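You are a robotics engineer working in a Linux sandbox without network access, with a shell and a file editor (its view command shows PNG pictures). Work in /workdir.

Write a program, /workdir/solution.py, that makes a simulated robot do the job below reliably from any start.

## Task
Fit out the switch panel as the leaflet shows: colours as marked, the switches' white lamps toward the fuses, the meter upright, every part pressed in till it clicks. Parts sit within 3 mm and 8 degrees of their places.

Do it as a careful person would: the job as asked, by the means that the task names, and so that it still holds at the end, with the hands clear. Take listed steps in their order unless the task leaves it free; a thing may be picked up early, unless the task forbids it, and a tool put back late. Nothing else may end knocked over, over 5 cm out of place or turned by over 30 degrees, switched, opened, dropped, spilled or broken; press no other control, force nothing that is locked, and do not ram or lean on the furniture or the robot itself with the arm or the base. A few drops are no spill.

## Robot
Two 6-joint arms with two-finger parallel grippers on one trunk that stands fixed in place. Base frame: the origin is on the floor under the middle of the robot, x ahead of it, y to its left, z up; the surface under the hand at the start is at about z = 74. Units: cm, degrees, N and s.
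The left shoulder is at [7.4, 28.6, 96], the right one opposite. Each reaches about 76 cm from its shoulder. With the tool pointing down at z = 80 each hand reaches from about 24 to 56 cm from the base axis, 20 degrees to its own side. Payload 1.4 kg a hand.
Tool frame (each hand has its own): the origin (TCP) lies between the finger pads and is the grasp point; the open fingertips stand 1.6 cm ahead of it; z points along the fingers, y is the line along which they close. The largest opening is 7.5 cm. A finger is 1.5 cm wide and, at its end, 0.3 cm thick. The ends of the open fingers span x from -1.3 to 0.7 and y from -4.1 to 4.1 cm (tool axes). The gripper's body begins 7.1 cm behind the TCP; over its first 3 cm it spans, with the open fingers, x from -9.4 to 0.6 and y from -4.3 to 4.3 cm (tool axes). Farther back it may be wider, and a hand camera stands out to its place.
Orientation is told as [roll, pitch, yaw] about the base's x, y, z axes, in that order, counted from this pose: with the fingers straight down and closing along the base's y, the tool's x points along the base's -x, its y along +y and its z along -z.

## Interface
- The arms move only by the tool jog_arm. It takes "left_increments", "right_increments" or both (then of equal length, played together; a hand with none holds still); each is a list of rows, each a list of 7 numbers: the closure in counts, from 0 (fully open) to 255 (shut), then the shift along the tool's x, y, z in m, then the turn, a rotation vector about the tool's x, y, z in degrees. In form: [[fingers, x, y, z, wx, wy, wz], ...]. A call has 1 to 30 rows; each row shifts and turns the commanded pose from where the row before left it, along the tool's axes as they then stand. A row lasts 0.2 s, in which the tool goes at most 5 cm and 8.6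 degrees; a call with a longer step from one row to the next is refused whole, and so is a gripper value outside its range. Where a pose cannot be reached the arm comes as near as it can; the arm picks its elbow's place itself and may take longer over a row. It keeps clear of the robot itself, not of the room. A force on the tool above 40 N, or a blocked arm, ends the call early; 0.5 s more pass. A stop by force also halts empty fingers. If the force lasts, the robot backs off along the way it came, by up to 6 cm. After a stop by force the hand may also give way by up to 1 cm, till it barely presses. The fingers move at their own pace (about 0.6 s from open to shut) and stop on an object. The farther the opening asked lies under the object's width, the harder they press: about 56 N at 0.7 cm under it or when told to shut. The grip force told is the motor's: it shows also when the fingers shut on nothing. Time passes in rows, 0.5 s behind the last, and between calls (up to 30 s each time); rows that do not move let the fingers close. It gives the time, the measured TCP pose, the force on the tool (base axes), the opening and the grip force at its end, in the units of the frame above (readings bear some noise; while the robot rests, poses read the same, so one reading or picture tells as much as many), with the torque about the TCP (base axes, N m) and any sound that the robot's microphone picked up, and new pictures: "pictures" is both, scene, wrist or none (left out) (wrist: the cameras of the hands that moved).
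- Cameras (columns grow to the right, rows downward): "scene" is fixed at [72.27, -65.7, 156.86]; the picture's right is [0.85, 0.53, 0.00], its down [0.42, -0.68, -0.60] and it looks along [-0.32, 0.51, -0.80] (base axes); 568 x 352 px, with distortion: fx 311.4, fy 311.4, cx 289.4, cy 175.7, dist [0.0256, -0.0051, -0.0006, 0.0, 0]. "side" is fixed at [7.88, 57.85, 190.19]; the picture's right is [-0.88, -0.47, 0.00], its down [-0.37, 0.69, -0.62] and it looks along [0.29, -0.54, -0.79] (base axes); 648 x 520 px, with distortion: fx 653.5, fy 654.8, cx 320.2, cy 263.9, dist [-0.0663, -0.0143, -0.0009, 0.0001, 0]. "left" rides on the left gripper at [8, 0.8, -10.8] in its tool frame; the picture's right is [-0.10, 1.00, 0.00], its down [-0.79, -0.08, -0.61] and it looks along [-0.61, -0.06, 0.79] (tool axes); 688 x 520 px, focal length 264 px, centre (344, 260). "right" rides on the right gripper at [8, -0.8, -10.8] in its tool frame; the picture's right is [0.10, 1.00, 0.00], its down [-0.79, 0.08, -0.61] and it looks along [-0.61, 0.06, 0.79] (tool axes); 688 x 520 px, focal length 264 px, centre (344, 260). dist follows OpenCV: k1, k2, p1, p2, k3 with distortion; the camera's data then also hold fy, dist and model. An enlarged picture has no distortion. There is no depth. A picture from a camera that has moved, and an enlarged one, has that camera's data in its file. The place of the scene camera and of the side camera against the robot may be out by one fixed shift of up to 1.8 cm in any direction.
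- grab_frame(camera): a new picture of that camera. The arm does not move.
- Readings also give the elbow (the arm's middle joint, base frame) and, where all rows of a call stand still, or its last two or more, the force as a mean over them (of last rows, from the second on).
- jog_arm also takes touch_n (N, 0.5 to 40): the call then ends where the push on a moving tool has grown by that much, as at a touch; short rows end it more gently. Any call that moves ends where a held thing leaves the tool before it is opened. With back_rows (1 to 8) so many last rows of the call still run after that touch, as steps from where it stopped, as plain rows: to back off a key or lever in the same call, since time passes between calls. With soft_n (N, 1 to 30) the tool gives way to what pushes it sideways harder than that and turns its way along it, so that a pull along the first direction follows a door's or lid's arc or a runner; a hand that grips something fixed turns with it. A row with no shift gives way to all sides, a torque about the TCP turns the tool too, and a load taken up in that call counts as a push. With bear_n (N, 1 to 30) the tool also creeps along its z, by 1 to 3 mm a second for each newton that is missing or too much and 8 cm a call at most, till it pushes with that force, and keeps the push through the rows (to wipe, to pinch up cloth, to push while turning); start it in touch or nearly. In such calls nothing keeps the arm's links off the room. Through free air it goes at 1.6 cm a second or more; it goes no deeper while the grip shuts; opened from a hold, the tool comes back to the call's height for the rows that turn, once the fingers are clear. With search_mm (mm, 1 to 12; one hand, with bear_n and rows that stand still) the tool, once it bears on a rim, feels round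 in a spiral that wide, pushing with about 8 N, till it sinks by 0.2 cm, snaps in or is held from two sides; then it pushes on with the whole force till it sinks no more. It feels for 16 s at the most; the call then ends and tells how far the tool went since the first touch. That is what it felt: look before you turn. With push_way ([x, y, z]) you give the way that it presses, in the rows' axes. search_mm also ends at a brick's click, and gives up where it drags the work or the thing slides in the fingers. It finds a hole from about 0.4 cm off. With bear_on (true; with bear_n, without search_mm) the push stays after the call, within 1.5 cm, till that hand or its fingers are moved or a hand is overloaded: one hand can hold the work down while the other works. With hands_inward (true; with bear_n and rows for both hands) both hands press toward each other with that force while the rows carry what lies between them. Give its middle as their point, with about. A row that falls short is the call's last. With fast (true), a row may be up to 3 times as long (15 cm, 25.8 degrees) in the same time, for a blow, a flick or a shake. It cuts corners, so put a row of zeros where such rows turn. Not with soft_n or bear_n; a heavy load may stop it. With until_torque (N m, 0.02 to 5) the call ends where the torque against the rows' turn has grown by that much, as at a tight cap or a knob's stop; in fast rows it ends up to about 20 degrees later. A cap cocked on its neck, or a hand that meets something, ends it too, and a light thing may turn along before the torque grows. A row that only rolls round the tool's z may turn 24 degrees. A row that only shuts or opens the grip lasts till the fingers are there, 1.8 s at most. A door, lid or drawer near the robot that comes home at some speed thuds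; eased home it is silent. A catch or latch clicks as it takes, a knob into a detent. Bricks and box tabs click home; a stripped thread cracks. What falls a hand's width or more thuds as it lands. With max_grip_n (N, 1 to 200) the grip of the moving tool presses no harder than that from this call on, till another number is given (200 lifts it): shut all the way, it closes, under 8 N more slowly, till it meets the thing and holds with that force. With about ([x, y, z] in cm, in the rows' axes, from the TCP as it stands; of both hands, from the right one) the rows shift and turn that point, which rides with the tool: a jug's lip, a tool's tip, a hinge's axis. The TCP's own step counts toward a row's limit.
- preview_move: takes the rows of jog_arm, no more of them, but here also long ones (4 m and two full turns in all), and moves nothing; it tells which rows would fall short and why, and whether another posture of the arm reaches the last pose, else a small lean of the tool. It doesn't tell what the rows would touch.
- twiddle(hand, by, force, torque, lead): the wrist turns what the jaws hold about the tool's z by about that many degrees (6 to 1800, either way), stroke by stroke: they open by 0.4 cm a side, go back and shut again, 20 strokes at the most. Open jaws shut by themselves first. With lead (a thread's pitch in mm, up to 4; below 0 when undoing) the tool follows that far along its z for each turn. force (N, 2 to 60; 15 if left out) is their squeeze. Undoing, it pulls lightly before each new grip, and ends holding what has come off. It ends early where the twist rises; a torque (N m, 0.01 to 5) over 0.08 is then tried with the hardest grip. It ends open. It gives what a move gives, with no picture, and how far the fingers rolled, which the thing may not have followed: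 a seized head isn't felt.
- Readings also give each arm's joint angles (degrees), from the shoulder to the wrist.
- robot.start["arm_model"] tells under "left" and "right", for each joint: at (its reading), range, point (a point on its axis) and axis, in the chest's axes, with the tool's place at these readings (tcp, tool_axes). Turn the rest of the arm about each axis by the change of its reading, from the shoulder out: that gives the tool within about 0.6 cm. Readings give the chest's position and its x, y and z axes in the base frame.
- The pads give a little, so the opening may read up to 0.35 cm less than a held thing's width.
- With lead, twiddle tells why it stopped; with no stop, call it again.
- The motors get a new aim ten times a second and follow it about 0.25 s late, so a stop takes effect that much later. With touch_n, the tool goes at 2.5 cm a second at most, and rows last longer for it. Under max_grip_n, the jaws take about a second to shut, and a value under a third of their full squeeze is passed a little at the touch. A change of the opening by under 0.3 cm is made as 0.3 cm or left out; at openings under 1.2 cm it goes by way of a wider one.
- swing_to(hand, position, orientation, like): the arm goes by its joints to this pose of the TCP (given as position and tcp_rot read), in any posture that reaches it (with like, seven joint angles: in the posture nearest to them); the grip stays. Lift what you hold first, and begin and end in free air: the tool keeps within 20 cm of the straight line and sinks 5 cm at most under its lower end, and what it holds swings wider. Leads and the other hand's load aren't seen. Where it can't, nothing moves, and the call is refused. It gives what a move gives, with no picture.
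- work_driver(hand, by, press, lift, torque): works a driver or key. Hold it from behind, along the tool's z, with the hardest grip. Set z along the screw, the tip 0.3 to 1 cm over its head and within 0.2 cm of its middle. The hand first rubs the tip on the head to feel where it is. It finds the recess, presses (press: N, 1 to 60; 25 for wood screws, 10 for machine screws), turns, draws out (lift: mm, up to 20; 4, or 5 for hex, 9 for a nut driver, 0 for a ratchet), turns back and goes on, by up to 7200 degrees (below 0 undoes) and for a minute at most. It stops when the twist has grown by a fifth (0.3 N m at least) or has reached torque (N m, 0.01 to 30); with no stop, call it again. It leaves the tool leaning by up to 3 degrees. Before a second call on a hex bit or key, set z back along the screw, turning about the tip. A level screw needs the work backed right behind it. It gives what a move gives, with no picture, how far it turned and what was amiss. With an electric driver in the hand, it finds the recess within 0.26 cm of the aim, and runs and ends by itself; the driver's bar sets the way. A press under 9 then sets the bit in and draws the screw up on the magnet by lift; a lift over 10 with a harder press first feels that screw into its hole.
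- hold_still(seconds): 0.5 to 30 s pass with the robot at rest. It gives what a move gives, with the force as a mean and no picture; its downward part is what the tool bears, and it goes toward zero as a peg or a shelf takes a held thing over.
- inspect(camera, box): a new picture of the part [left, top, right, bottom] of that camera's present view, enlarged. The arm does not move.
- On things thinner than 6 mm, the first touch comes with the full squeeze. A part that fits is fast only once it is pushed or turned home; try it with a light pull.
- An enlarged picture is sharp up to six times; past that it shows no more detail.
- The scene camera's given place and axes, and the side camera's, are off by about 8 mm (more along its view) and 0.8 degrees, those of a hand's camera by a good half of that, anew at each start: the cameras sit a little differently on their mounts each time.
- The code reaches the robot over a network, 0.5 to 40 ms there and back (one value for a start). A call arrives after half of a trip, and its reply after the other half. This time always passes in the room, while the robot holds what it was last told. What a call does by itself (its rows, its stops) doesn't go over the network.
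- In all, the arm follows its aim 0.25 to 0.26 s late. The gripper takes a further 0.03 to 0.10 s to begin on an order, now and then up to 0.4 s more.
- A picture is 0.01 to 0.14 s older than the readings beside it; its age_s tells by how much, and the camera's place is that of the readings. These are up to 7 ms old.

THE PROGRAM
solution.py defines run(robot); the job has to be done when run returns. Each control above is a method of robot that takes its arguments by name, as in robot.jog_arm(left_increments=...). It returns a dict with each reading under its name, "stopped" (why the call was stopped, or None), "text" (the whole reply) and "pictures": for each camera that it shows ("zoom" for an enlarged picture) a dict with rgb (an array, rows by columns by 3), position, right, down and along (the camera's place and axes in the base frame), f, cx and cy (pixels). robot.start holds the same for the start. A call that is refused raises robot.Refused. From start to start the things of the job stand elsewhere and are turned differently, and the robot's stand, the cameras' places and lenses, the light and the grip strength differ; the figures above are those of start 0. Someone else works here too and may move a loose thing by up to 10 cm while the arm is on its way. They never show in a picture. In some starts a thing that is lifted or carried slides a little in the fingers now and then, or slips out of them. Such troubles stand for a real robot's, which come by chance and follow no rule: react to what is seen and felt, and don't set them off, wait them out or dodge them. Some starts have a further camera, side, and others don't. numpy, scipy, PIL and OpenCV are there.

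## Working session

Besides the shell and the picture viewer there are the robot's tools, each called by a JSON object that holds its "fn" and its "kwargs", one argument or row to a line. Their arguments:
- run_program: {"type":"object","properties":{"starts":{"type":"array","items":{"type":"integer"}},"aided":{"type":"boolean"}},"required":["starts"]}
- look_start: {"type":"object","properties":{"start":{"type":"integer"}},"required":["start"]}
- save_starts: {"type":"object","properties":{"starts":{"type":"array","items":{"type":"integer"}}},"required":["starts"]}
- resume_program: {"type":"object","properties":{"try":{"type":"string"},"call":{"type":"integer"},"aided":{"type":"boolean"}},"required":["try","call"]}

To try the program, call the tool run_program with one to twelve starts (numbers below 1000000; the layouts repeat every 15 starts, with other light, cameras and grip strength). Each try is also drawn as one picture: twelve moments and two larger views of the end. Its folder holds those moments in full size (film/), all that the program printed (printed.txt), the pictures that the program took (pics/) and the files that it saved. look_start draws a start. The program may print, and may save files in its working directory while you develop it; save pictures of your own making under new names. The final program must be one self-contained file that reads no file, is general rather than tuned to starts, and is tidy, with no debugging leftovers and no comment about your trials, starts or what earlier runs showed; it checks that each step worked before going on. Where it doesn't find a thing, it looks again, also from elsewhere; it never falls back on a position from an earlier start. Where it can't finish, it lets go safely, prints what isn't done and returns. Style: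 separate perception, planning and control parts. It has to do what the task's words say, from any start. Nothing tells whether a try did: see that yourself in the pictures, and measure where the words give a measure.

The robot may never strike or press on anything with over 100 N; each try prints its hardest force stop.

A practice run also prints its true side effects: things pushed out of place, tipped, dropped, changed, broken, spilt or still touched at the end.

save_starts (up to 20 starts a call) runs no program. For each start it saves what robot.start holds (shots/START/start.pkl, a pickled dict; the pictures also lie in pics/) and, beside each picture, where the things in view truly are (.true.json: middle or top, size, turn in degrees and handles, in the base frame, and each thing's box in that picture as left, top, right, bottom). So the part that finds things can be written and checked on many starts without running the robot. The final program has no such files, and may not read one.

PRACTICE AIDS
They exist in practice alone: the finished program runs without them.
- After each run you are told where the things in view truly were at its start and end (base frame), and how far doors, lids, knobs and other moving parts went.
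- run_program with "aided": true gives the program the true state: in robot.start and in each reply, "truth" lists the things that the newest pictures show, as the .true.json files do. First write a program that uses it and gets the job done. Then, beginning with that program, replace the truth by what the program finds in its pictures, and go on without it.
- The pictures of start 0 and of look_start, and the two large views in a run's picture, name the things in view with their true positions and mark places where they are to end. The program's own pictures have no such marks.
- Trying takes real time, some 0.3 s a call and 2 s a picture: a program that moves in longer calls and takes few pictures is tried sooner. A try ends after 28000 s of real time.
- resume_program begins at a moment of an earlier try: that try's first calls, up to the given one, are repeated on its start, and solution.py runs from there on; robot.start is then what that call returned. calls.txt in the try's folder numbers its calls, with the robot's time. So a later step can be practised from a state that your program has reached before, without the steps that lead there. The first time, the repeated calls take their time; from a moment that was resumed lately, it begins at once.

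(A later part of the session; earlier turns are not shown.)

View /workdir/runs/002_start1/pics/000_scene.png

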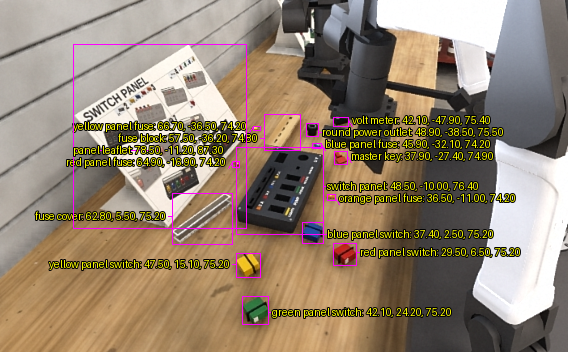

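View /workdir/runs/002_start1/pics/000_side.png

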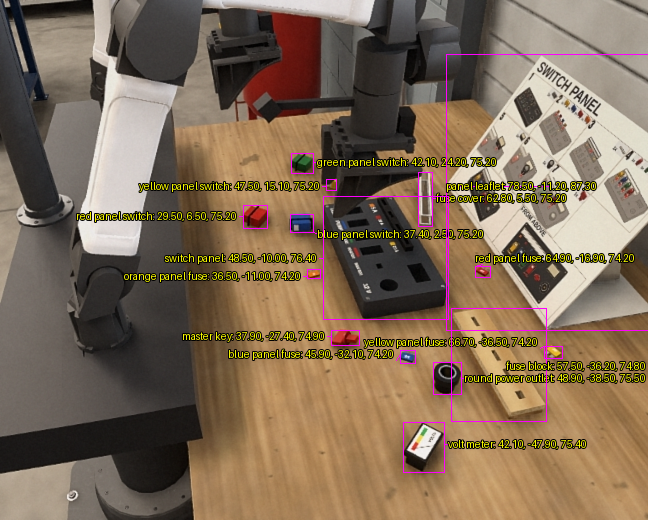

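```bash
cd /workdir; cat > tab.py <<'E'
import json,glob,pickle,sys
import numpy as np
T={}
for s in range(15):
    d={}
    for f in glob.glob(f'shots/{s}/pics/*.true.json'):
        for t in json.load(open(f))['things']:
            d[t['name']]=t
    T[s]=d
names=sorted({n for d in T.values() for n in d})
for n in names:
    print(n)
    for s in range(15):
        t=T[s].get(n)
        if t: print('  ',s,{k:v for k,v in t.items() if k not in('name','box')})
for s in range(15):
    st=pickle.load(open(f'shots/{s}/start.pkl','rb'))
    print(s,st['left_position'],st['right_position'],st['chest position'],[(c,p['rgb'].shape,p['position'].round(0).tolist(),p['f']) for c,p in st['pictures'].items()])
E
python3 tab.py | sed "s/'//g" | sed 's/centre: //; s/foot_top_z/z/'
```

```text
blue panel fuse
   0 {[47.5, -31.6, 74.2], size: [1.9, 0.5, 1.9], yaw: 180.0, tilt: 90, z: [74.0, 74.5]}
   1 {[45.9, -32.1, 74.2], size: [1.9, 0.5, 1.9], yaw: -36.0, tilt: 90, z: [74.0, 74.5]}
   2 {[67.0, -17.6, 74.2], size: [1.9, 0.5, 1.9], yaw: -96.0, tilt: 90, z: [74.0, 74.5]}
   3 {[51.3, -38.0, 74.2], size: [1.9, 0.5, 1.9], yaw: -151.0, tilt: 90, z: [74.0, 74.5]}
   4 {[75.3, -29.1, 74.2], size: [1.9, 0.5, 1.9], yaw: -145.0, tilt: 90, z: [74.0, 74.5]}
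   5 {[35.5, 11.5, 74.2], size: [1.9, 0.5, 1.9], yaw: 28.0, tilt: 90, z: [74.0, 74.5]}
   6 {[65.0, -44.1, 74.2], size: [1.9, 0.5, 1.9], yaw: 6.0, tilt: 90, z: [74.0, 74.5]}
   7 {[65.1, -13.0, 74.2], size: [1.9, 0.5, 1.9], yaw: 56.0, tilt: 90, z: [74.0, 74.5]}
   8 {[49.0, -52.6, 74.2], size: [1.9, 0.5, 1.9], yaw: 49.0, tilt: 90, z: [74.0, 74.5]}
   9 {[65.4, -19.0, 74.2], size: [1.9, 0.5, 1.9], yaw: -104.0, tilt: 90, z: [74.0, 74.5]}
   10 {[61.5, -23.7, 74.2], size: [1.9, 0.5, 1.9], yaw: -165.0, tilt: 90, z: [74.0, 74.5]}
   11 {[32.7, -25.5, 74.2], size: [1.9, 0.5, 1.9], yaw: 134.0, tilt: 90, z: [74.0, 74.5]}
   12 {[42.3, -33.2, 74.2], size: [1.9, 0.5, 1.9], yaw: -174.0, tilt: 90, z: [74.0, 74.5]}
   13 {[42.3, -43.1, 74.2], size: [1.9, 0.5, 1.9], yaw: 177.0, tilt: 90, z: [74.0, 74.5]}
   14 {[40.6, -25.5, 74.2], size: [1.9, 0.5, 1.9], yaw: -73.0, tilt: 90, z: [74.0, 74.5]}
blue panel switch
   0 {[34.3, -2.0, 75.2], size: [2.4, 4.2, 3.5], yaw: 66.0, tilt: 84, z: [73.8, 76.5]}
   1 {[37.4, 2.5, 75.2], size: [2.4, 4.2, 3.5], yaw: 81.0, tilt: 84, z: [73.8, 76.5]}
   2 {[48.2, 4.8, 75.2], size: [2.4, 4.2, 3.5], yaw: 83.0, tilt: 84, z: [73.8, 76.5]}
   3 {[49.2, 17.3, 75.2], size: [2.4, 4.2, 3.5], yaw: 105.0, tilt: 84, z: [73.8, 76.5]}
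   4 {[70.3, 35.8, 75.2], size: [2.4, 4.2, 3.5], yaw: -164.0, tilt: 84, z: [73.8, 76.5]}
   5 {[47.4, 36.1, 75.2], size: [2.4, 4.2, 3.5], yaw: -45.0, tilt: 84, z: [73.8, 76.5]}
   6 {[36.2, 9.5, 75.2], size: [2.4, 4.2, 3.5], yaw: 144.0, tilt: 84, z: [73.8, 76.5]}
   7 {[64.2, -4.9, 75.2], size: [2.4, 4.2, 3.5], yaw: 22.0, tilt: 84, z: [73.8, 76.5]}
   8 {[49.8, 7.1, 75.2], size: [2.4, 4.2, 3.5], yaw: 44.0, tilt: 84, z: [73.8, 76.5]}
   9 {[57.7, 19.4, 75.2], size: [2.4, 4.2, 3.5], yaw: -82.0, tilt: 84, z: [73.8, 76.5]}
   10 {[64.0, -16.1, 75.2], size: [2.4, 4.2, 3.5], yaw: -42.0, tilt: 84, z: [73.8, 76.5]}
   11 {[33.8, 3.8, 75.2], size: [2.4, 4.2, 3.5], yaw: -166.0, tilt: 84, z: [73.8, 76.5]}
   12 {[34.2, 9.4, 75.2], size: [2.4, 4.2, 3.5], yaw: -107.0, tilt: 84, z: [73.8, 76.5]}
   13 {[49.2, 9.7, 75.2], size: [2.4, 4.2, 3.5], yaw: -74.0, tilt: 84, z: [73.8, 76.5]}
   14 {[40.4, 12.7, 75.2], size: [2.4, 4.2, 3.5], yaw: 5.0, tilt: 84, z: [73.8, 76.5]}
fuse block
   0 {[57.5, -36.2, 74.8], size: [19.0, 5.0, 1.7], yaw: -90.0, tilt: 0, z: [74.0, 75.7]}
   1 {[57.5, -36.2, 74.8], size: [19.0, 5.0, 1.7], yaw: -90.0, tilt: 0, z: [74.0, 75.7]}
   2 {[57.5, -41.2, 74.8], size: [19.0, 5.0, 1.7], yaw: -90.0, tilt: 0, z: [74.0, 75.7]}
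   3 {[57.5, -36.2, 74.8], size: [19.0, 5.0, 1.7], yaw: -90.0, tilt: 0, z: [74.0, 75.7]}
   6 {[57.5, -41.2, 74.8], size: [19.0, 5.0, 1.7], yaw: -90.0, tilt: 0, z: [74.0, 75.7]}
   7 {[57.5, -31.2, 74.8], size: [19.0, 5.0, 1.7], yaw: -90.0, tilt: 0, z: [74.0, 75.7]}
   8 {[57.5, -41.2, 74.8], size: [19.0, 5.0, 1.7], yaw: -90.0, tilt: 0, z: [74.0, 75.7]}
   9 {[55.9, -45.4, 74.8], size: [19.0, 5.0, 1.7], yaw: -82.0, tilt: 0, z: [74.0, 75.7]}
   10 {[57.5, -41.2, 74.8], size: [19.0, 5.0, 1.7], yaw: -90.0, tilt: 0, z: [74.0, 75.7]}
   11 {[57.5, -36.2, 74.8], size: [19.0, 5.0, 1.7], yaw: -90.0, tilt: 0, z: [74.0, 75.7]}
   12 {[57.5, -26.2, 74.8], size: [19.0, 5.0, 1.7], yaw: -90.0, tilt: 0, z: [74.0, 75.7]}
   13 {[57.5, -41.2, 74.8], size: [19.0, 5.0, 1.7], yaw: -90.0, tilt: 0, z: [74.0, 75.7]}
   14 {[57.5, -31.2, 74.8], size: [19.0, 5.0, 1.7], yaw: -90.0, tilt: 0, z: [74.0, 75.7]}
fuse cover
   0 {[65.6, 18.2, 75.2], size: [16.1, 2.1, 2.4], yaw: -97.0, tilt: 0, z: [74.0, 76.4]}
   1 {[62.8, 5.5, 75.2], size: [16.1, 2.1, 2.4], yaw: -110.0, tilt: 0, z: [74.0, 76.4]}
   2 {[63.2, 0.7, 75.2], size: [16.1, 2.1, 2.4], yaw: -98.0, tilt: 0, z: [74.0, 76.4]}
   3 {[62.2, 2.0, 75.2], size: [16.1, 2.1, 2.4], yaw: 116.0, tilt: 0, z: [74.0, 76.4]}
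   4 {[70.0, 15.8, 75.2], size: [16.1, 2.1, 2.4], yaw: 96.0, tilt: 0, z: [74.0, 76.4]}
   5 {[60.5, 44.0, 75.2], size: [16.1, 2.1, 2.4], yaw: 119.0, tilt: 0, z: [74.0, 76.4]}
   6 {[62.2, -1.7, 75.2], size: [16.1, 2.1, 2.4], yaw: -102.0, tilt: 0, z: [74.0, 76.4]}
   7 {[60.4, 29.7, 75.2], size: [16.1, 2.1, 2.4], yaw: -96.0, tilt: 0, z: [74.0, 76.4]}
   8 {[62.1, 12.4, 75.2], size: [16.1, 2.1, 2.4], yaw: -97.0, tilt: 0, z: [74.0, 76.4]}
   9 {[58.7, 5.7, 75.2], size: [16.1, 2.1, 2.4], yaw: -21.0, tilt: 0, z: [74.0, 76.4]}
   10 {[65.5, 15.0, 75.2], size: [16.1, 2.1, 2.4], yaw: -163.0, tilt: 0, z: [74.0, 76.4]}
   11 {[64.5, 9.4, 75.2], size: [16.1, 2.1, 2.4], yaw: 179.0, tilt: 0, z: [74.0, 76.4]}
   12 {[57.2, 24.5, 75.2], size: [16.1, 2.1, 2.4], yaw: -18.0, tilt: 0, z: [74.0, 76.4]}
   13 {[63.7, 8.3, 75.2], size: [16.1, 2.1, 2.4], yaw: -179.0, tilt: 0, z: [74.0, 76.4]}
   14 {[74.2, 18.6, 75.2], size: [16.1, 2.1, 2.4], yaw: 134.0, tilt: 0, z: [74.0, 76.4]}
green panel switch
   0 {[49.9, 25.4, 75.2], size: [2.4, 4.2, 3.5], yaw: 95.0, tilt: 84, z: [73.8, 76.5]}
   1 {[42.1, 24.2, 75.2], size: [2.4, 4.2, 3.5], yaw: -38.0, tilt: 84, z: [73.8, 76.5]}
   2 {[65.3, -11.8, 75.2], size: [2.4, 4.2, 3.5], yaw: 14.0, tilt: 84, z: [73.8, 76.5]}
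   3 {[45.3, 30.1, 75.2], size: [2.4, 4.2, 3.5], yaw: -91.0, tilt: 84, z: [73.8, 76.5]}
   4 {[56.4, 26.0, 75.2], size: [2.4, 4.2, 3.5], yaw: -107.0, tilt: 84, z: [73.8, 76.5]}
   5 {[62.1, 24.6, 75.2], size: [2.4, 4.2, 3.5], yaw: 60.0, tilt: 84, z: [73.8, 76.5]}
   6 {[63.8, -25.5, 75.2], size: [2.4, 4.2, 3.5], yaw: 142.0, tilt: 84, z: [73.8, 76.5]}
   7 {[28.8, 17.0, 75.2], size: [2.4, 4.2, 3.5], yaw: 133.0, tilt: 84, z: [73.8, 76.5]}
   8 {[42.5, 20.5, 75.2], size: [2.4, 4.2, 3.5], yaw: -76.0, tilt: 84, z: [73.8, 76.5]}
   9 {[39.3, 17.0, 75.2], size: [2.4, 4.2, 3.5], yaw: 68.0, tilt: 84, z: [73.8, 76.5]}
   10 {[63.7, -9.0, 75.2], size: [2.4, 4.2, 3.5], yaw: -31.0, tilt: 84, z: [73.8, 76.5]}
   11 {[36.9, 12.2, 75.2], size: [2.4, 4.2, 3.5], yaw: 119.0, tilt: 84, z: [73.8, 76.5]}
   12 {[38.0, 18.5, 75.2], size: [2.4, 4.2, 3.5], yaw: 63.0, tilt: 84, z: [73.8, 76.5]}
   13 {[30.6, 12.0, 75.2], size: [2.4, 4.2, 3.5], yaw: -176.0, tilt: 84, z: [73.8, 76.5]}
   14 {[60.5, 7.4, 75.2], size: [2.4, 4.2, 3.5], yaw: -120.0, tilt: 84, z: [73.8, 76.5]}
master key
   0 {[53.5, -32.0, 74.9], size: [3.0, 2.0, 3.8], yaw: -1.0, tilt: 109, z: [73.4, 76.5]}
   1 {[37.9, -27.4, 74.9], size: [3.0, 2.0, 3.8], yaw: -133.0, tilt: 109, z: [73.4, 76.5]}
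   2 {[62.1, -25.3, 74.9], size: [3.0, 2.0, 3.8], yaw: 123.0, tilt: 109, z: [73.4, 76.5]}
   3 {[65.3, -25.7, 74.9], size: [3.0, 2.0, 3.8], yaw: -114.0, tilt: 109, z: [73.4, 76.5]}
   4 {[61.8, -39.7, 74.9], size: [3.0, 2.0, 3.8], yaw: -40.0, tilt: 109, z: [73.4, 76.5]}
   5 {[61.4, -1.8, 74.9], size: [3.0, 2.0, 3.8], yaw: -55.0, tilt: 109, z: [73.4, 76.5]}
   6 {[36.5, -46.8, 74.9], size: [3.0, 2.0, 3.8], yaw: -25.0, tilt: 109, z: [73.4, 76.5]}
   7 {[49.2, -29.9, 74.9], size: [3.0, 2.0, 3.8], yaw: 14.0, tilt: 109, z: [73.4, 76.5]}
   8 {[27.8, -25.1, 74.9], size: [3.0, 2.0, 3.8], yaw: -29.0, tilt: 109, z: [73.4, 76.5]}
   9 {[52.1, -47.2, 75.1], size: [3.0, 2.0, 3.8], yaw: 37.0, tilt: 76, z: [73.0, 77.1]}
   10 {[44.0, -39.3, 74.9], size: [3.0, 2.0, 3.8], yaw: -36.0, tilt: 109, z: [73.4, 76.5]}
   11 {[41.0, -40.3, 74.9], size: [3.0, 2.0, 3.8], yaw: -13.0, tilt: 109, z: [73.4, 76.5]}
   12 {[59.0, -7.1, 74.9], size: [3.0, 2.0, 3.8], yaw: -152.0, tilt: 109, z: [73.4, 76.5]}
   13 {[66.9, -44.1, 74.9], size: [3.0, 2.0, 3.8], yaw: 168.0, tilt: 109, z: [73.4, 76.5]}
   14 {[28.3, -34.8, 74.9], size: [3.0, 2.0, 3.8], yaw: -25.0, tilt: 109, z: [73.4, 76.5]}
orange panel fuse
   0 {[60.8, -14.7, 74.2], size: [1.9, 0.5, 1.9], yaw: 112.0, tilt: 90, z: [74.0, 74.5]}
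   1 {[36.5, -11.0, 74.2], size: [1.9, 0.5, 1.9], yaw: 10.0, tilt: 90, z: [74.0, 74.5]}
   2 {[48.7, -61.4, 74.2], size: [1.9, 0.5, 1.9], yaw: -22.0, tilt: 90, z: [74.0, 74.5]}
   3 {[69.6, -35.0, 74.2], size: [1.9, 0.5, 1.9], yaw: -89.0, tilt: 90, z: [74.0, 74.5]}
   4 {[53.8, -33.8, 74.2], size: [1.9, 0.5, 1.9], yaw: 161.0, tilt: 90, z: [74.0, 74.5]}
   5 {[36.8, -14.9, 74.2], size: [1.9, 0.5, 1.9], yaw: 42.0, tilt: 90, z: [74.0, 74.5]}
   6 {[64.2, -14.5, 74.2], size: [1.9, 0.5, 1.9], yaw: -45.0, tilt: 90, z: [74.0, 74.5]}
   7 {[34.7, -14.9, 74.2], size: [1.9, 0.5, 1.9], yaw: 170.0, tilt: 90, z: [74.0, 74.5]}
   8 {[67.0, -18.0, 74.2], size: [1.9, 0.5, 1.9], yaw: -142.0, tilt: 90, z: [74.0, 74.5]}
   9 {[67.0, -14.8, 74.2], size: [1.9, 0.5, 1.9], yaw: -77.0, tilt: 90, z: [74.0, 74.5]}
   10 {[76.6, -38.5, 74.2], size: [1.9, 0.5, 1.9], yaw: 4.0, tilt: 90, z: [74.0, 74.5]}
   11 {[53.1, -47.9, 74.2], size: [1.9, 0.5, 1.9], yaw: -72.0, tilt: 90, z: [74.0, 74.5]}
   12 {[75.1, -23.1, 74.2], size: [1.9, 0.5, 1.9], yaw: -43.0, tilt: 90, z: [74.0, 74.5]}
   13 {[64.3, -19.3, 74.2], size: [1.9, 0.5, 1.9], yaw: -146.0, tilt: 90, z: [74.0, 74.5]}
   14 {[37.1, -15.8, 74.2], size: [1.9, 0.5, 1.9], yaw: 108.0, tilt: 90, z: [74.0, 74.5]}
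panel leaflet
   1 {[78.5, -11.2, 87.3], size: [42.0, 19.3, 26.5], yaw: -92.0, tilt: 0, z: [74.0, 100.5]}
red panel fuse
   0 {[66.6, -45.4, 74.2], size: [1.9, 0.5, 1.9], yaw: 127.0, tilt: 90, z: [74.0, 74.5]}
   1 {[64.9, -16.9, 74.2], size: [1.9, 0.5, 1.9], yaw: -58.0, tilt: 90, z: [74.0, 74.5]}
   2 {[28.9, -30.5, 74.2], size: [1.9, 0.5, 1.9], yaw: 55.0, tilt: 90, z: [74.0, 74.5]}
   3 {[63.4, -8.9, 74.2], size: [1.9, 0.5, 1.9], yaw: 88.0, tilt: 90, z: [74.0, 74.5]}
   4 {[51.0, -24.6, 74.2], size: [1.9, 0.5, 1.9], yaw: -85.0, tilt: 90, z: [74.0, 74.5]}
   5 {[57.1, 13.3, 74.2], size: [1.9, 0.5, 1.9], yaw: -82.0, tilt: 90, z: [74.0, 74.5]}
   6 {[37.8, -39.9, 74.2], size: [1.9, 0.5, 1.9], yaw: 127.0, tilt: 90, z: [74.0, 74.5]}
   7 {[58.1, 0.0, 74.2], size: [1.9, 0.5, 1.9], yaw: -11.0, tilt: 90, z: [74.0, 74.5]}
   8 {[43.2, -37.6, 74.2], size: [1.9, 0.5, 1.9], yaw: -180.0, tilt: 90, z: [74.0, 74.5]}
   9 {[62.0, -30.5, 74.2], size: [1.9, 0.5, 1.9], yaw: -58.0, tilt: 90, z: [74.0, 74.5]}
   10 {[67.9, -40.9, 74.2], size: [1.9, 0.5, 1.9], yaw: -119.0, tilt: 90, z: [74.0, 74.5]}
   11 {[61.0, -20.4, 74.2], size: [1.9, 0.5, 1.9], yaw: -88.0, tilt: 90, z: [74.0, 74.5]}
   12 {[46.3, -21.5, 74.2], size: [1.9, 0.5, 1.9], yaw: -130.0, tilt: 90, z: [74.0, 74.5]}
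   13 {[50.9, -36.6, 74.2], size: [1.9, 0.5, 1.9], yaw: -62.0, tilt: 90, z: [74.0, 74.5]}
   14 {[60.6, -9.2, 74.2], size: [1.9, 0.5, 1.9], yaw: -150.0, tilt: 90, z: [74.0, 74.5]}
red panel switch
   0 {[63.3, 0.7, 75.2], size: [2.4, 4.2, 3.5], yaw: -47.0, tilt: 84, z: [73.8, 76.5]}
   1 {[29.5, 6.5, 75.2], size: [2.4, 4.2, 3.5], yaw: -37.0, tilt: 84, z: [73.8, 76.5]}
   2 {[55.2, 18.1, 75.2], size: [2.4, 4.2, 3.5], yaw: -148.0, tilt: 84, z: [73.8, 76.5]}
   3 {[57.1, 16.5, 75.2], size: [2.4, 4.2, 3.5], yaw: -46.0, tilt: 84, z: [73.8, 76.5]}
   4 {[43.7, 29.0, 75.2], size: [2.4, 4.2, 3.5], yaw: 136.0, tilt: 84, z: [73.8, 76.5]}
   5 {[62.4, 11.7, 75.2], size: [2.4, 4.2, 3.5], yaw: 146.0, tilt: 84, z: [73.8, 76.5]}
   6 {[52.5, 9.7, 75.2], size: [2.4, 4.2, 3.5], yaw: -30.0, tilt: 84, z: [73.8, 76.5]}
   7 {[54.3, 14.2, 75.2], size: [2.4, 4.2, 3.5], yaw: 90.0, tilt: 84, z: [73.8, 76.5]}
   8 {[39.1, 4.0, 75.2], size: [2.4, 4.2, 3.5], yaw: -42.0, tilt: 84, z: [73.8, 76.5]}
   9 {[74.5, 5.9, 75.2], size: [2.4, 4.2, 3.5], yaw: 106.0, tilt: 84, z: [73.8, 76.5]}
   10 {[40.8, 21.1, 75.2], size: [2.4, 4.2, 3.5], yaw: 117.0, tilt: 84, z: [73.8, 76.5]}
   11 {[30.1, 18.6, 75.2], size: [2.4, 4.2, 3.5], yaw: -164.0, tilt: 84, z: [73.8, 76.5]}
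   12 {[60.8, 8.7, 75.2], size: [2.4, 4.2, 3.5], yaw: 68.0, tilt: 84, z: [73.8, 76.5]}
   13 {[62.3, 15.4, 75.2], size: [2.4, 4.2, 3.5], yaw: -119.0, tilt: 84, z: [73.8, 76.5]}
   14 {[42.3, 35.9, 75.2], size: [2.4, 4.2, 3.5], yaw: 64.0, tilt: 84, z: [73.8, 76.5]}
round power outlet
   0 {[46.8, -46.1, 75.5], size: [3.6, 3.6, 3.0], yaw: -113.0, tilt: 0, z: [74.0, 77.0]}
   1 {[48.9, -38.5, 75.5], size: [3.6, 3.6, 3.0], yaw: -109.0, tilt: 0, z: [74.0, 77.0]}
   2 {[48.5, -38.7, 75.5], size: [3.6, 3.6, 3.0], yaw: -19.0, tilt: 0, z: [74.0, 77.0]}
   3 {[40.3, -31.0, 75.5], size: [3.6, 3.6, 3.0], yaw: 128.0, tilt: 0, z: [74.0, 77.0]}
   4 {[41.1, -2.7, 75.5], size: [3.6, 3.6, 3.0], yaw: 147.0, tilt: 0, z: [74.0, 77.0]}
   5 {[43.9, -29.1, 75.5], size: [3.6, 3.6, 3.0], yaw: -79.0, tilt: 0, z: [74.0, 77.0]}
   6 {[49.1, -52.5, 75.5], size: [3.6, 3.6, 3.0], yaw: -15.0, tilt: 0, z: [74.0, 77.0]}
   7 {[32.4, -36.9, 75.5], size: [3.6, 3.6, 3.0], yaw: -83.0, tilt: 0, z: [74.0, 77.0]}
   8 {[48.2, -38.1, 75.5], size: [3.6, 3.6, 3.0], yaw: 71.0, tilt: 0, z: [74.0, 77.0]}
   9 {[39.8, -37.1, 75.5], size: [3.6, 3.6, 3.0], yaw: 72.0, tilt: 0, z: [74.0, 77.0]}
   10 {[42.6, -59.4, 75.5], size: [3.6, 3.6, 3.0], yaw: 20.0, tilt: 0, z: [74.0, 77.0]}
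   11 {[46.0, -30.2, 75.5], size: [3.6, 3.6, 3.0], yaw: 144.0, tilt: 0, z: [74.0, 77.0]}
   12 {[32.1, -17.8, 75.5], size: [3.6, 3.6, 3.0], yaw: 0.0, tilt: 0, z: [74.0, 77.0]}
   13 {[42.7, -33.3, 75.5], size: [3.6, 3.6, 3.0], yaw: -142.0, tilt: 0, z: [74.0, 77.0]}
   14 {[33.4, -23.6, 75.5], size: [3.6, 3.6, 3.0], yaw: -89.0, tilt: 0, z: [74.0, 77.0]}
switch panel
   0 {[48.5, -10.0, 76.4], size: [27.0, 13.6, 4.8], yaw: -90.0, tilt: 0, z: [74.0, 78.7]}
   1 {[48.5, -10.0, 76.4], size: [27.0, 13.6, 4.8], yaw: -90.0, tilt: 0, z: [74.0, 78.7]}
   2 {[48.5, -15.0, 76.4], size: [27.0, 13.6, 4.8], yaw: -90.0, tilt: 0, z: [74.0, 78.7]}
   3 {[48.5, -10.0, 76.4], size: [27.0, 13.6, 4.8], yaw: -90.0, tilt: 0, z: [74.0, 78.7]}
   4 {[53.5, 5.0, 76.4], size: [27.0, 13.6, 4.8], yaw: -90.0, tilt: 0, z: [74.0, 78.7]}
   5 {[48.5, 10.0, 76.4], size: [27.0, 13.6, 4.8], yaw: -90.0, tilt: 0, z: [74.0, 78.7]}
   6 {[48.5, -15.0, 76.4], size: [27.0, 13.6, 4.8], yaw: -90.0, tilt: 0, z: [74.0, 78.7]}
   7 {[48.5, -5.0, 76.4], size: [27.0, 13.6, 4.8], yaw: -90.0, tilt: 0, z: [74.0, 78.7]}
   8 {[48.5, -15.0, 76.4], size: [27.0, 13.6, 4.8], yaw: -90.0, tilt: 0, z: [74.0, 78.7]}
   9 {[48.5, -15.0, 76.4], size: [27.0, 13.6, 4.8], yaw: -90.0, tilt: 0, z: [74.0, 78.7]}
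   10 {[48.5, -15.0, 76.4], size: [27.0, 13.6, 4.8], yaw: -90.0, tilt: 0, z: [74.0, 78.7]}
   11 {[48.5, -10.0, 76.4], size: [27.0, 13.6, 4.8], yaw: -90.0, tilt: 0, z: [74.0, 78.7]}
   12 {[48.5, 0.0, 76.4], size: [27.0, 13.6, 4.8], yaw: -90.0, tilt: 0, z: [74.0, 78.7]}
   13 {[48.5, -15.0, 76.4], size: [27.0, 13.6, 4.8], yaw: -90.0, tilt: 0, z: [74.0, 78.7]}
   14 {[48.5, -5.0, 76.4], size: [27.0, 13.6, 4.8], yaw: -90.0, tilt: 0, z: [74.0, 78.7]}
volt meter
   0 {[36.2, -38.8, 75.4], size: [5.0, 3.0, 2.8], yaw: 109.0, tilt: 0, z: [74.0, 76.8]}
   1 {[42.1, -47.9, 75.4], size: [5.0, 3.0, 2.8], yaw: 43.0, tilt: 0, z: [74.0, 76.8]}
   2 {[40.0, -56.1, 75.4], size: [5.0, 3.0, 2.8], yaw: 45.0, tilt: 0, z: [74.0, 76.8]}
   3 {[44.0, -49.8, 75.4], size: [5.0, 3.0, 2.8], yaw: -115.0, tilt: 0, z: [74.0, 76.8]}
   4 {[65.4, -1.8, 75.4], size: [5.0, 3.0, 2.8], yaw: -129.0, tilt: 0, z: [74.0, 76.8]}
   5 {[32.8, -3.5, 75.4], size: [5.0, 3.0, 2.8], yaw: -125.0, tilt: 0, z: [74.0, 76.8]}
   6 {[33.0, -26.1, 75.4], size: [5.0, 3.0, 2.8], yaw: 143.0, tilt: 0, z: [74.0, 76.8]}
   7 {[64.5, -31.3, 75.4], size: [5.0, 3.0, 2.8], yaw: -180.0, tilt: 0, z: [74.0, 76.8]}
   8 {[62.4, -3.2, 75.4], size: [5.0, 3.0, 2.8], yaw: -34.0, tilt: 0, z: [74.0, 76.8]}
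   9 {[35.8, -44.3, 75.4], size: [5.0, 3.0, 2.8], yaw: -71.0, tilt: 0, z: [74.0, 76.8]}
   10 {[41.6, -52.4, 75.4], size: [5.0, 3.0, 2.8], yaw: 156.0, tilt: 0, z: [74.0, 76.8]}
   11 {[48.5, -39.8, 75.4], size: [5.0, 3.0, 2.8], yaw: -95.0, tilt: 0, z: [74.0, 76.8]}
   12 {[64.3, -0.2, 75.4], size: [5.0, 3.0, 2.8], yaw: 28.0, tilt: 0, z: [74.0, 76.8]}
   13 {[35.4, -31.9, 75.4], size: [5.0, 3.0, 2.8], yaw: 32.0, tilt: 0, z: [74.0, 76.8]}
   14 {[65.3, -35.3, 75.4], size: [5.0, 3.0, 2.8], yaw: -130.0, tilt: 0, z: [74.0, 76.8]}
yellow panel fuse
   0 {[29.2, -27.2, 74.2], size: [1.9, 0.5, 1.9], yaw: -131.0, tilt: 90, z: [74.0, 74.5]}
   1 {[66.7, -36.5, 74.2], size: [1.9, 0.5, 1.9], yaw: 110.0, tilt: 90, z: [74.0, 74.5]}
   2 {[34.0, -41.6, 74.2], size: [1.9, 0.5, 1.9], yaw: 137.0, tilt: 90, z: [74.0, 74.5]}
   3 {[63.9, -32.8, 74.2], size: [1.9, 0.5, 1.9], yaw: -15.0, tilt: 90, z: [74.0, 74.5]}
   4 {[70.2, -20.4, 74.2], size: [1.9, 0.5, 1.9], yaw: 34.0, tilt: 90, z: [74.0, 74.5]}
   5 {[77.2, -15.2, 74.2], size: [1.9, 0.5, 1.9], yaw: -108.0, tilt: 90, z: [74.0, 74.5]}
   6 {[69.1, -56.1, 74.2], size: [1.9, 0.5, 1.9], yaw: -154.0, tilt: 90, z: [74.0, 74.5]}
   7 {[37.4, -20.7, 74.2], size: [1.9, 0.5, 1.9], yaw: -63.0, tilt: 90, z: [74.0, 74.5]}
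   8 {[62.5, -36.1, 74.2], size: [1.9, 0.5, 1.9], yaw: 93.0, tilt: 90, z: [74.0, 74.5]}
   9 {[37.4, -25.2, 74.2], size: [1.9, 0.5, 1.9], yaw: 17.0, tilt: 90, z: [74.0, 74.5]}
   10 {[32.7, -24.4, 74.2], size: [1.9, 0.5, 1.9], yaw: -83.0, tilt: 90, z: [74.0, 74.5]}
   11 {[62.3, -33.4, 74.2], size: [1.9, 0.5, 1.9], yaw: -48.0, tilt: 90, z: [74.0, 74.5]}
   12 {[50.8, -35.9, 74.2], size: [1.9, 0.5, 1.9], yaw: 122.0, tilt: 90, z: [74.0, 74.5]}
   13 {[63.1, -28.9, 74.2], size: [1.9, 0.5, 1.9], yaw: 122.0, tilt: 90, z: [74.0, 74.5]}
   14 {[66.6, -41.6, 74.2], size: [1.9, 0.5, 1.9], yaw: -54.0, tilt: 90, z: [74.0, 74.5]}
yellow panel switch
   0 {[40.3, 19.5, 75.2], size: [2.4, 4.2, 3.5], yaw: -166.0, tilt: 84, z: [73.8, 76.5]}
   1 {[47.5, 15.1, 75.2], size: [2.4, 4.2, 3.5], yaw: 51.0, tilt: 84, z: [73.8, 76.5]}
   2 {[56.7, 5.5, 75.2], size: [2.4, 4.2, 3.5], yaw: -40.0, tilt: 84, z: [73.8, 76.5]}
   3 {[34.9, 12.3, 75.2], size: [2.4, 4.2, 3.5], yaw: 144.0, tilt: 84, z: [73.8, 76.5]}
   4 {[33.3, 17.5, 75.2], size: [2.4, 4.2, 3.5], yaw: -158.0, tilt: 84, z: [73.8, 76.5]}
   5 {[36.2, 30.2, 75.2], size: [2.4, 4.2, 3.5], yaw: -84.0, tilt: 84, z: [73.8, 76.5]}
   6 {[62.1, 14.5, 75.2], size: [2.4, 4.2, 3.5], yaw: 10.0, tilt: 84, z: [73.8, 76.5]}
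   7 {[49.7, 20.0, 75.2], size: [2.4, 4.2, 3.5], yaw: -4.0, tilt: 84, z: [73.8, 76.5]}
   8 {[54.7, 16.7, 75.2], size: [2.4, 4.2, 3.5], yaw: -10.0, tilt: 84, z: [73.8, 76.5]}
   9 {[41.5, 6.9, 75.2], size: [2.4, 4.2, 3.5], yaw: -94.0, tilt: 84, z: [73.8, 76.5]}
   10 {[46.9, 4.5, 75.2], size: [2.4, 4.2, 3.5], yaw: -31.0, tilt: 84, z: [73.8, 76.5]}
   11 {[65.1, -8.1, 75.2], size: [2.4, 4.2, 3.5], yaw: 52.0, tilt: 84, z: [73.8, 76.5]}
   12 {[45.0, 35.9, 75.2], size: [2.4, 4.2, 3.5], yaw: -96.0, tilt: 84, z: [73.8, 76.5]}
   13 {[46.2, 20.7, 75.2], size: [2.4, 4.2, 3.5], yaw: 172.0, tilt: 84, z: [73.8, 76.5]}
   14 {[50.6, 16.7, 75.2], size: [2.4, 4.2, 3.5], yaw: 16.0, tilt: 84, z: [73.8, 76.5]}
0 [27.3, 4.14, 99.92] [32.35, -28.43, 99.53] [-0.02, -0.01, 96.0] [(scene, (352, 568, 3), [72.0, -66.0, 157.0], 311.4), (right, (520, 688, 3), [24.0, -29.0, 110.0], 263.9), (left, (520, 688, 3), [19.0, 5.0, 111.0], 263.9), (side, (520, 648, 3), [8.0, 58.0, 190.0], 653.5)]
1 [25.95, 6.97, 100.78] [36.87, -21.53, 97.03] [0.02, -0.01, 96.0] [(scene, (352, 568, 3), [24.0, 62.0, 137.0], 384.8), (right, (520, 688, 3), [29.0, -23.0, 108.0], 263.9), (left, (520, 688, 3), [18.0, 8.0, 112.0], 263.9), (side, (520, 648, 3), [21.0, -85.0, 137.0], 591.7)]
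2 [29.58, 40.94, 96.79] [31.69, -23.57, 99.16] [-0.01, -0.02, 96.01] [(scene, (352, 568, 3), [29.0, -95.0, 142.0], 344.2), (right, (520, 688, 3), [24.0, -24.0, 110.0], 263.9), (left, (520, 688, 3), [22.0, 41.0, 108.0], 263.9), (side, (520, 648, 3), [82.0, -66.0, 160.0], 515.8)]
3 [30.62, 12.72, 97.07] [24.73, -47.76, 96.83] [-0.0, -0.01, 95.99] [(scene, (352, 568, 3), [15.0, 39.0, 161.0], 400.3), (right, (520, 688, 3), [17.0, -48.0, 108.0], 263.9), (left, (520, 688, 3), [23.0, 14.0, 108.0], 263.9), (side, (520, 648, 3), [65.0, -59.0, 161.0], 489.0)]
4 [32.79, 21.11, 96.99] [27.84, -44.19, 96.87] [-0.01, 0.0, 95.99] [(scene, (352, 568, 3), [83.0, -67.0, 146.0], 350.1), (right, (520, 688, 3), [20.0, -45.0, 108.0], 263.9), (left, (520, 688, 3), [25.0, 22.0, 108.0], 263.9), (side, (520, 648, 3), [30.0, 72.0, 146.0], 604.3)]
5 [28.75, 17.52, 101.04] [27.99, -43.1, 96.86] [-0.01, 0.0, 96.0] [(scene, (352, 568, 3), [73.0, -72.0, 137.0], 448.0), (right, (520, 688, 3), [20.0, -44.0, 108.0], 263.9), (left, (520, 688, 3), [21.0, 18.0, 112.0], 263.9), (side, (520, 648, 3), [16.0, 81.0, 137.0], 596.8)]
6 [30.14, 39.16, 96.57] [30.27, -25.78, 102.68] [0.0, -0.0, 96.0] [(scene, (352, 568, 3), [26.0, -85.0, 157.0], 396.5), (right, (520, 688, 3), [22.0, -27.0, 113.0], 263.9), (left, (520, 688, 3), [22.0, 40.0, 108.0], 263.9), (side, (520, 648, 3), [84.0, -75.0, 157.0], 489.9)]
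7 [30.86, 12.43, 99.22] [31.24, -13.46, 97.46] [-0.0, 0.02, 96.01] [(scene, (352, 568, 3), [76.0, -46.0, 163.0], 406.1), (right, (520, 688, 3), [23.0, -14.0, 108.0], 263.9), (left, (520, 688, 3), [23.0, 13.0, 110.0], 263.9), (side, (520, 648, 3), [22.0, 66.0, 152.0], 611.2)]
8 [26.8, 4.63, 100.76] [34.83, -24.11, 96.99] [-0.02, 0.0, 95.98] [(scene, (352, 568, 3), [77.0, -74.0, 144.0], 368.9), (right, (520, 688, 3), [27.0, -25.0, 108.0], 263.9), (left, (520, 688, 3), [19.0, 6.0, 112.0], 263.9), (side, (520, 648, 3), [2.0, -70.0, 144.0], 588.2)]
9 [29.63, 40.71, 96.75] [32.48, -26.9, 96.97] [0.01, -0.01, 96.0] [(scene, (352, 568, 3), [14.0, -96.0, 173.0], 469.0), (right, (520, 688, 3), [24.0, -28.0, 108.0], 263.9), (left, (520, 688, 3), [22.0, 41.0, 108.0], 263.9), (side, (520, 648, 3), [71.0, 68.0, 141.0], 644.2)]
10 [27.53, 0.96, 97.13] [28.61, -31.09, 101.08] [-0.01, -0.01, 96.0] [(scene, (352, 568, 3), [77.0, -92.0, 143.0], 404.6), (right, (520, 688, 3), [21.0, -32.0, 112.0], 263.9), (left, (520, 688, 3), [19.0, 2.0, 108.0], 263.9), (side, (520, 648, 3), [17.0, -92.0, 143.0], 586.9)]
11 [27.31, 3.9, 99.54] [32.16, -22.83, 100.18] [-0.01, 0.0, 96.0] [(scene, (352, 568, 3), [23.0, -85.0, 146.0], 469.0), (right, (520, 688, 3), [24.0, -24.0, 111.0], 263.9), (left, (520, 688, 3), [19.0, 5.0, 110.0], 263.9), (side, (520, 648, 3), [81.0, 46.0, 146.0], 489.0)]
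12 [34.64, 19.41, 97.01] [30.06, -14.9, 97.06] [-0.01, -0.01, 96.01] [(scene, (352, 568, 3), [58.0, -56.0, 159.0], 429.5), (right, (520, 688, 3), [22.0, -16.0, 108.0], 263.9), (left, (520, 688, 3), [26.0, 20.0, 108.0], 263.9), (side, (520, 648, 3), [27.0, 23.0, 177.0], 543.8)]
13 [28.69, 42.11, 96.66] [31.33, -24.03, 102.81] [0.01, -0.01, 96.0] [(scene, (352, 568, 3), [13.0, 43.0, 169.0], 463.1), (right, (520, 688, 3), [23.0, -25.0, 114.0], 263.9), (left, (520, 688, 3), [21.0, 43.0, 108.0], 263.9), (side, (520, 648, 3), [1.0, -73.0, 138.0], 649.9)]
14 [31.03, 12.01, 97.09] [26.95, -44.88, 99.25] [-0.0, -0.0, 96.01] [(scene, (352, 568, 3), [18.0, 69.0, 144.0], 407.6), (right, (520, 688, 3), [19.0, -45.0, 110.0], 263.9), (left, (520, 688, 3), [23.0, 13.0, 108.0], 263.9), (side, (520, 648, 3), [78.0, -93.0, 175.0], 612.4)]
```

```bash
cd /workdir; cat > solution.py <<'E'
import numpy as np
def run(robot):
    r=robot.inspect(camera='side', box=[60,95,300,345])
    print(r['text']); print({k:(v.shape if k=='rgb' else v) for k,v in r['pictures']['zoom'].items()})
    robot.inspect(camera='scene', box=[340,110,520,300])
    robot.inspect(camera='scene', box=[270,125,365,220])
    robot.inspect(camera='right', box=[350,190,570,310])
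    robot.inspect(camera='right', box=[295,320,425,420])
    robot.inspect(camera='right', box=[500,130,580,200])
    robot.inspect(camera='right', box=[190,130,340,310])
    robot.inspect(camera='left', box=[370,190,490,290])
E
```

```text
(no output)
```

{"fn": "run_program", "kwargs": {
  "starts": [0],
  "aided": true
}}

```text
start 0: the program ran to its end; ended at 0 s after 8 calls; force stops 0; side effects: none; picture: runs/003_start0/film.png
truly, at the start (base frame, cm): yellow panel switch middle [40.3, 19.5, 75.2], turned -166.0 degrees; orange panel fuse middle [60.8, -14.7, 74.2], turned 112.0 degrees; blue panel switch middle [34.3, -2.0, 75.2], turned 66.0 degrees; red panel fuse middle [66.6, -45.4, 74.2], turned 127.0 degrees; green panel switch middle [49.9, 25.4, 75.2], turned 95.0 degrees; blue panel fuse middle [47.5, -31.6, 74.2], turned 180.0 degrees; red panel switch middle [63.3, 0.7, 75.2], turned -47.0 degrees; yellow panel fuse middle [29.2, -27.2, 74.2], turned -131.0 degrees; volt meter middle [36.2, -38.8, 75.4], turned 109.0 degrees; round power outlet middle [46.8, -46.1, 75.5], turned -113.0 degrees; master key middle [53.5, -32.0, 74.9], turned -1.0 degrees; fuse cover middle [65.6, 18.2, 75.2], turned -97.0 degrees; switch panel middle [48.5, -10.0, 76.4], turned -90.0 degrees; fuse block middle [57.5, -36.2, 74.8], turned -90.0 degrees
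truly, at the end (base frame, cm): yellow panel switch middle [40.3, 19.5, 75.2], turned -166.0 degrees; orange panel fuse middle [60.8, -14.7, 74.2], turned 112.0 degrees; blue panel switch middle [34.3, -2.0, 75.2], turned 66.0 degrees; red panel fuse middle [66.6, -45.4, 74.2], turned 127.0 degrees; green panel switch middle [49.9, 25.4, 75.2], turned 95.0 degrees; blue panel fuse middle [47.5, -31.6, 74.2], turned 180.0 degrees; red panel switch middle [63.3, 0.7, 75.2], turned -47.0 degrees; yellow panel fuse middle [29.2, -27.2, 74.2], turned -131.0 degrees; volt meter middle [36.2, -38.8, 75.4], turned 109.0 degrees; round power outlet middle [46.8, -46.1, 75.5], turned -113.0 degrees; master key middle [53.5, -32.0, 74.9], turned -1.0 degrees; fuse cover middle [65.6, 18.2, 75.2], turned -97.0 degrees; switch panel middle [48.5, -10.0, 76.4], turned -90.0 degrees; fuse block middle [57.5, -36.2, 74.8], turned -90.0 degrees
2.05 times; it has an f, cx and cy of its own
{'position': array([  7.88,  57.85, 190.19]), 'right': array([-0.8802, -0.4747,  0.    ]), 'down': array([-0.3741,  0.6937, -0.6155]), 'along': array([ 0.2921, -0.5417, -0.7882]), 'f': 1341.4, 'cx': 616.0, 'cy': 351.2, 'age_s': 0.084, 'rgb': (520, 648, 3)}
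```

```bash
cd /workdir; ls -R runs/003_start0; cat runs/003_start0/calls.txt; cat runs/003_start0/printed.txt
```

```text
runs/003_start0:
calls.txt
film
film.png
pics
printed.txt
solution.py

runs/003_start0/film:
00_0s.png
01_0s.png
02_0s.png
03_0s.png
04_0s.png
05_0s.png
06_0s.png
07_0s.png
08_0s.png
09_0s.png
10_0s.png
11_0s.png

runs/003_start0/pics:
000_left.json
000_left.png
000_right.json
000_right.png
000_scene.json
000_scene.png
000_side.json
000_side.png
001_zoom.json
001_zoom.png
002_zoom.json
002_zoom.png
003_zoom.json
003_zoom.png
004_zoom.json
004_zoom.png
005_zoom.json
005_zoom.png
006_zoom.json
006_zoom.png
007_zoom.json
007_zoom.png
008_zoom.json
008_zoom.png
1 0.0 s inspect
2 0.1 s inspect
3 0.1 s inspect
4 0.1 s inspect
5 0.1 s inspect
6 0.1 s inspect
7 0.1 s inspect
8 0.2 s inspect
2.05 times; it has an f, cx and cy of its own
{'position': array([  7.88,  57.85, 190.19]), 'right': array([-0.8802, -0.4747,  0.    ]), 'down': array([-0.3741,  0.6937, -0.6155]), 'along': array([ 0.2921, -0.5417, -0.7882]), 'f': 1341.4, 'cx': 616.0, 'cy': 351.2, 'age_s': 0.084, 'rgb': (520, 648, 3)}
```

View /workdir/runs/003_start0/film.png

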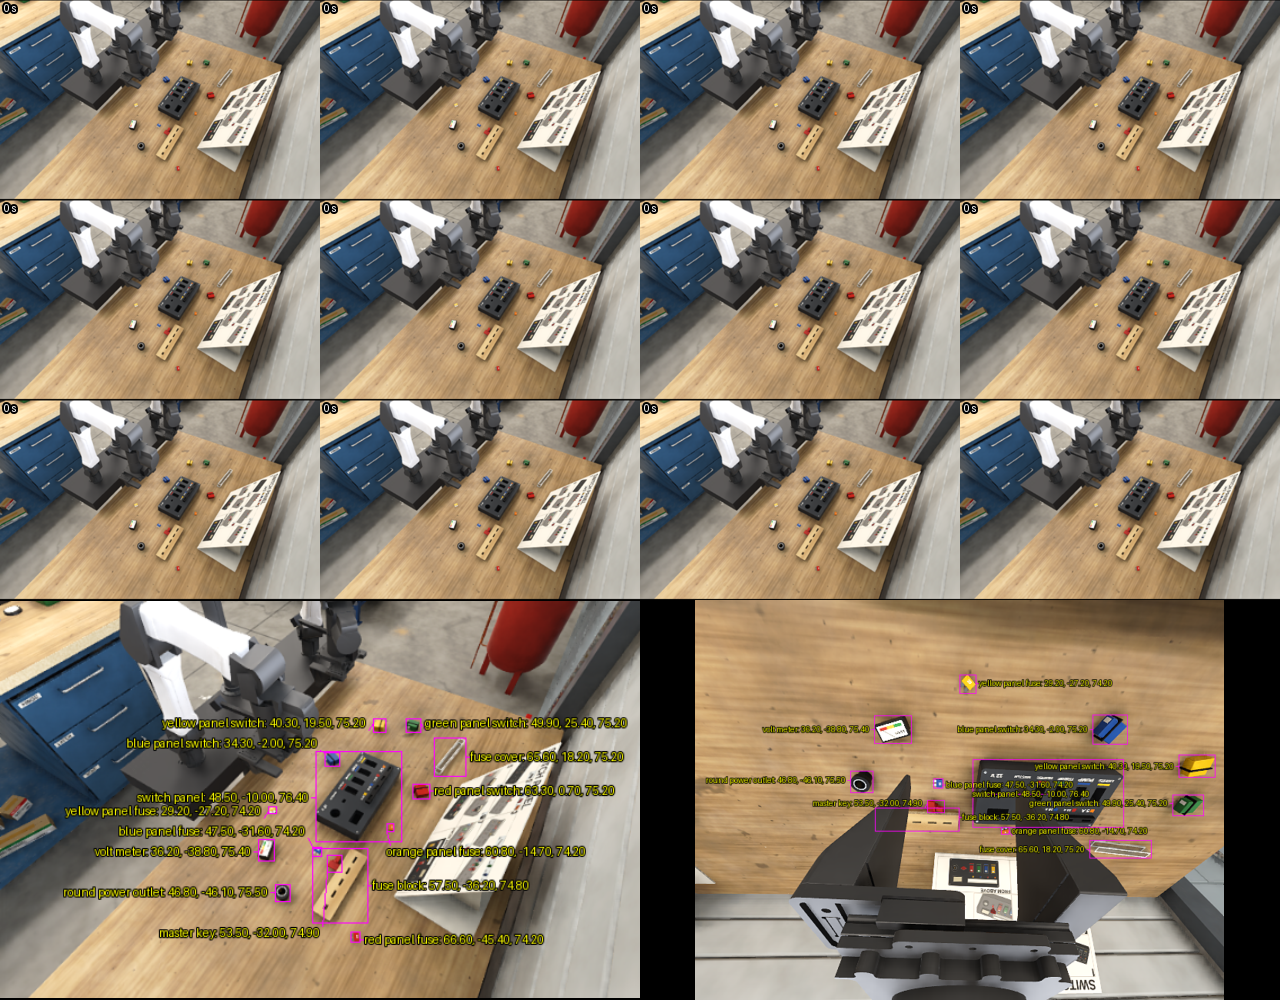

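View /workdir/runs/003_start0/pics/001_zoom.png

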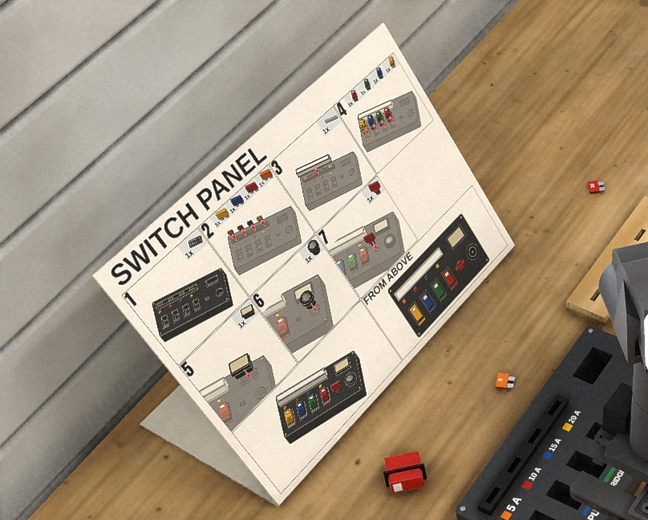

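```bash
cd /workdir; mkdir -p v; cat > mont.py <<'E'
import sys,cv2,numpy as np
def mont(ims,cols=2,w=None):
    if w: ims=[cv2.resize(i,(w,int(i.shape[0]*w/i.shape[1])),interpolation=cv2.INTER_AREA if w<i.shape[1] else cv2.INTER_CUBIC) for i in ims]
    H=max(i.shape[0] for i in ims); W=max(i.shape[1] for i in ims)
    rows=(len(ims)+cols-1)//cols
    o=np.zeros((rows*H,cols*W,3),np.uint8)
    for k,i in enumerate(ims):
        o[k//cols*H:k//cols*H+i.shape[0],k%cols*W:k%cols*W+i.shape[1]]=i
    return o
if __name__=='__main__':
    out=sys.argv[1]; cols=int(sys.argv[2]); w=int(sys.argv[3])
    ims=[]
    for f in sys.argv[4:]:
        i=cv2.imread(f)
        cv2.putText(i,f.split('/')[-1][:-4],(3,18),0,0.6,(0,255,255),2)
        ims.append(i)
    cv2.imwrite(out,mont(ims,cols,w or None))
E
python3 mont.py v/a.png 2 0 runs/003_start0/pics/00[345678]_zoom.png
```

```text
(no output)
```

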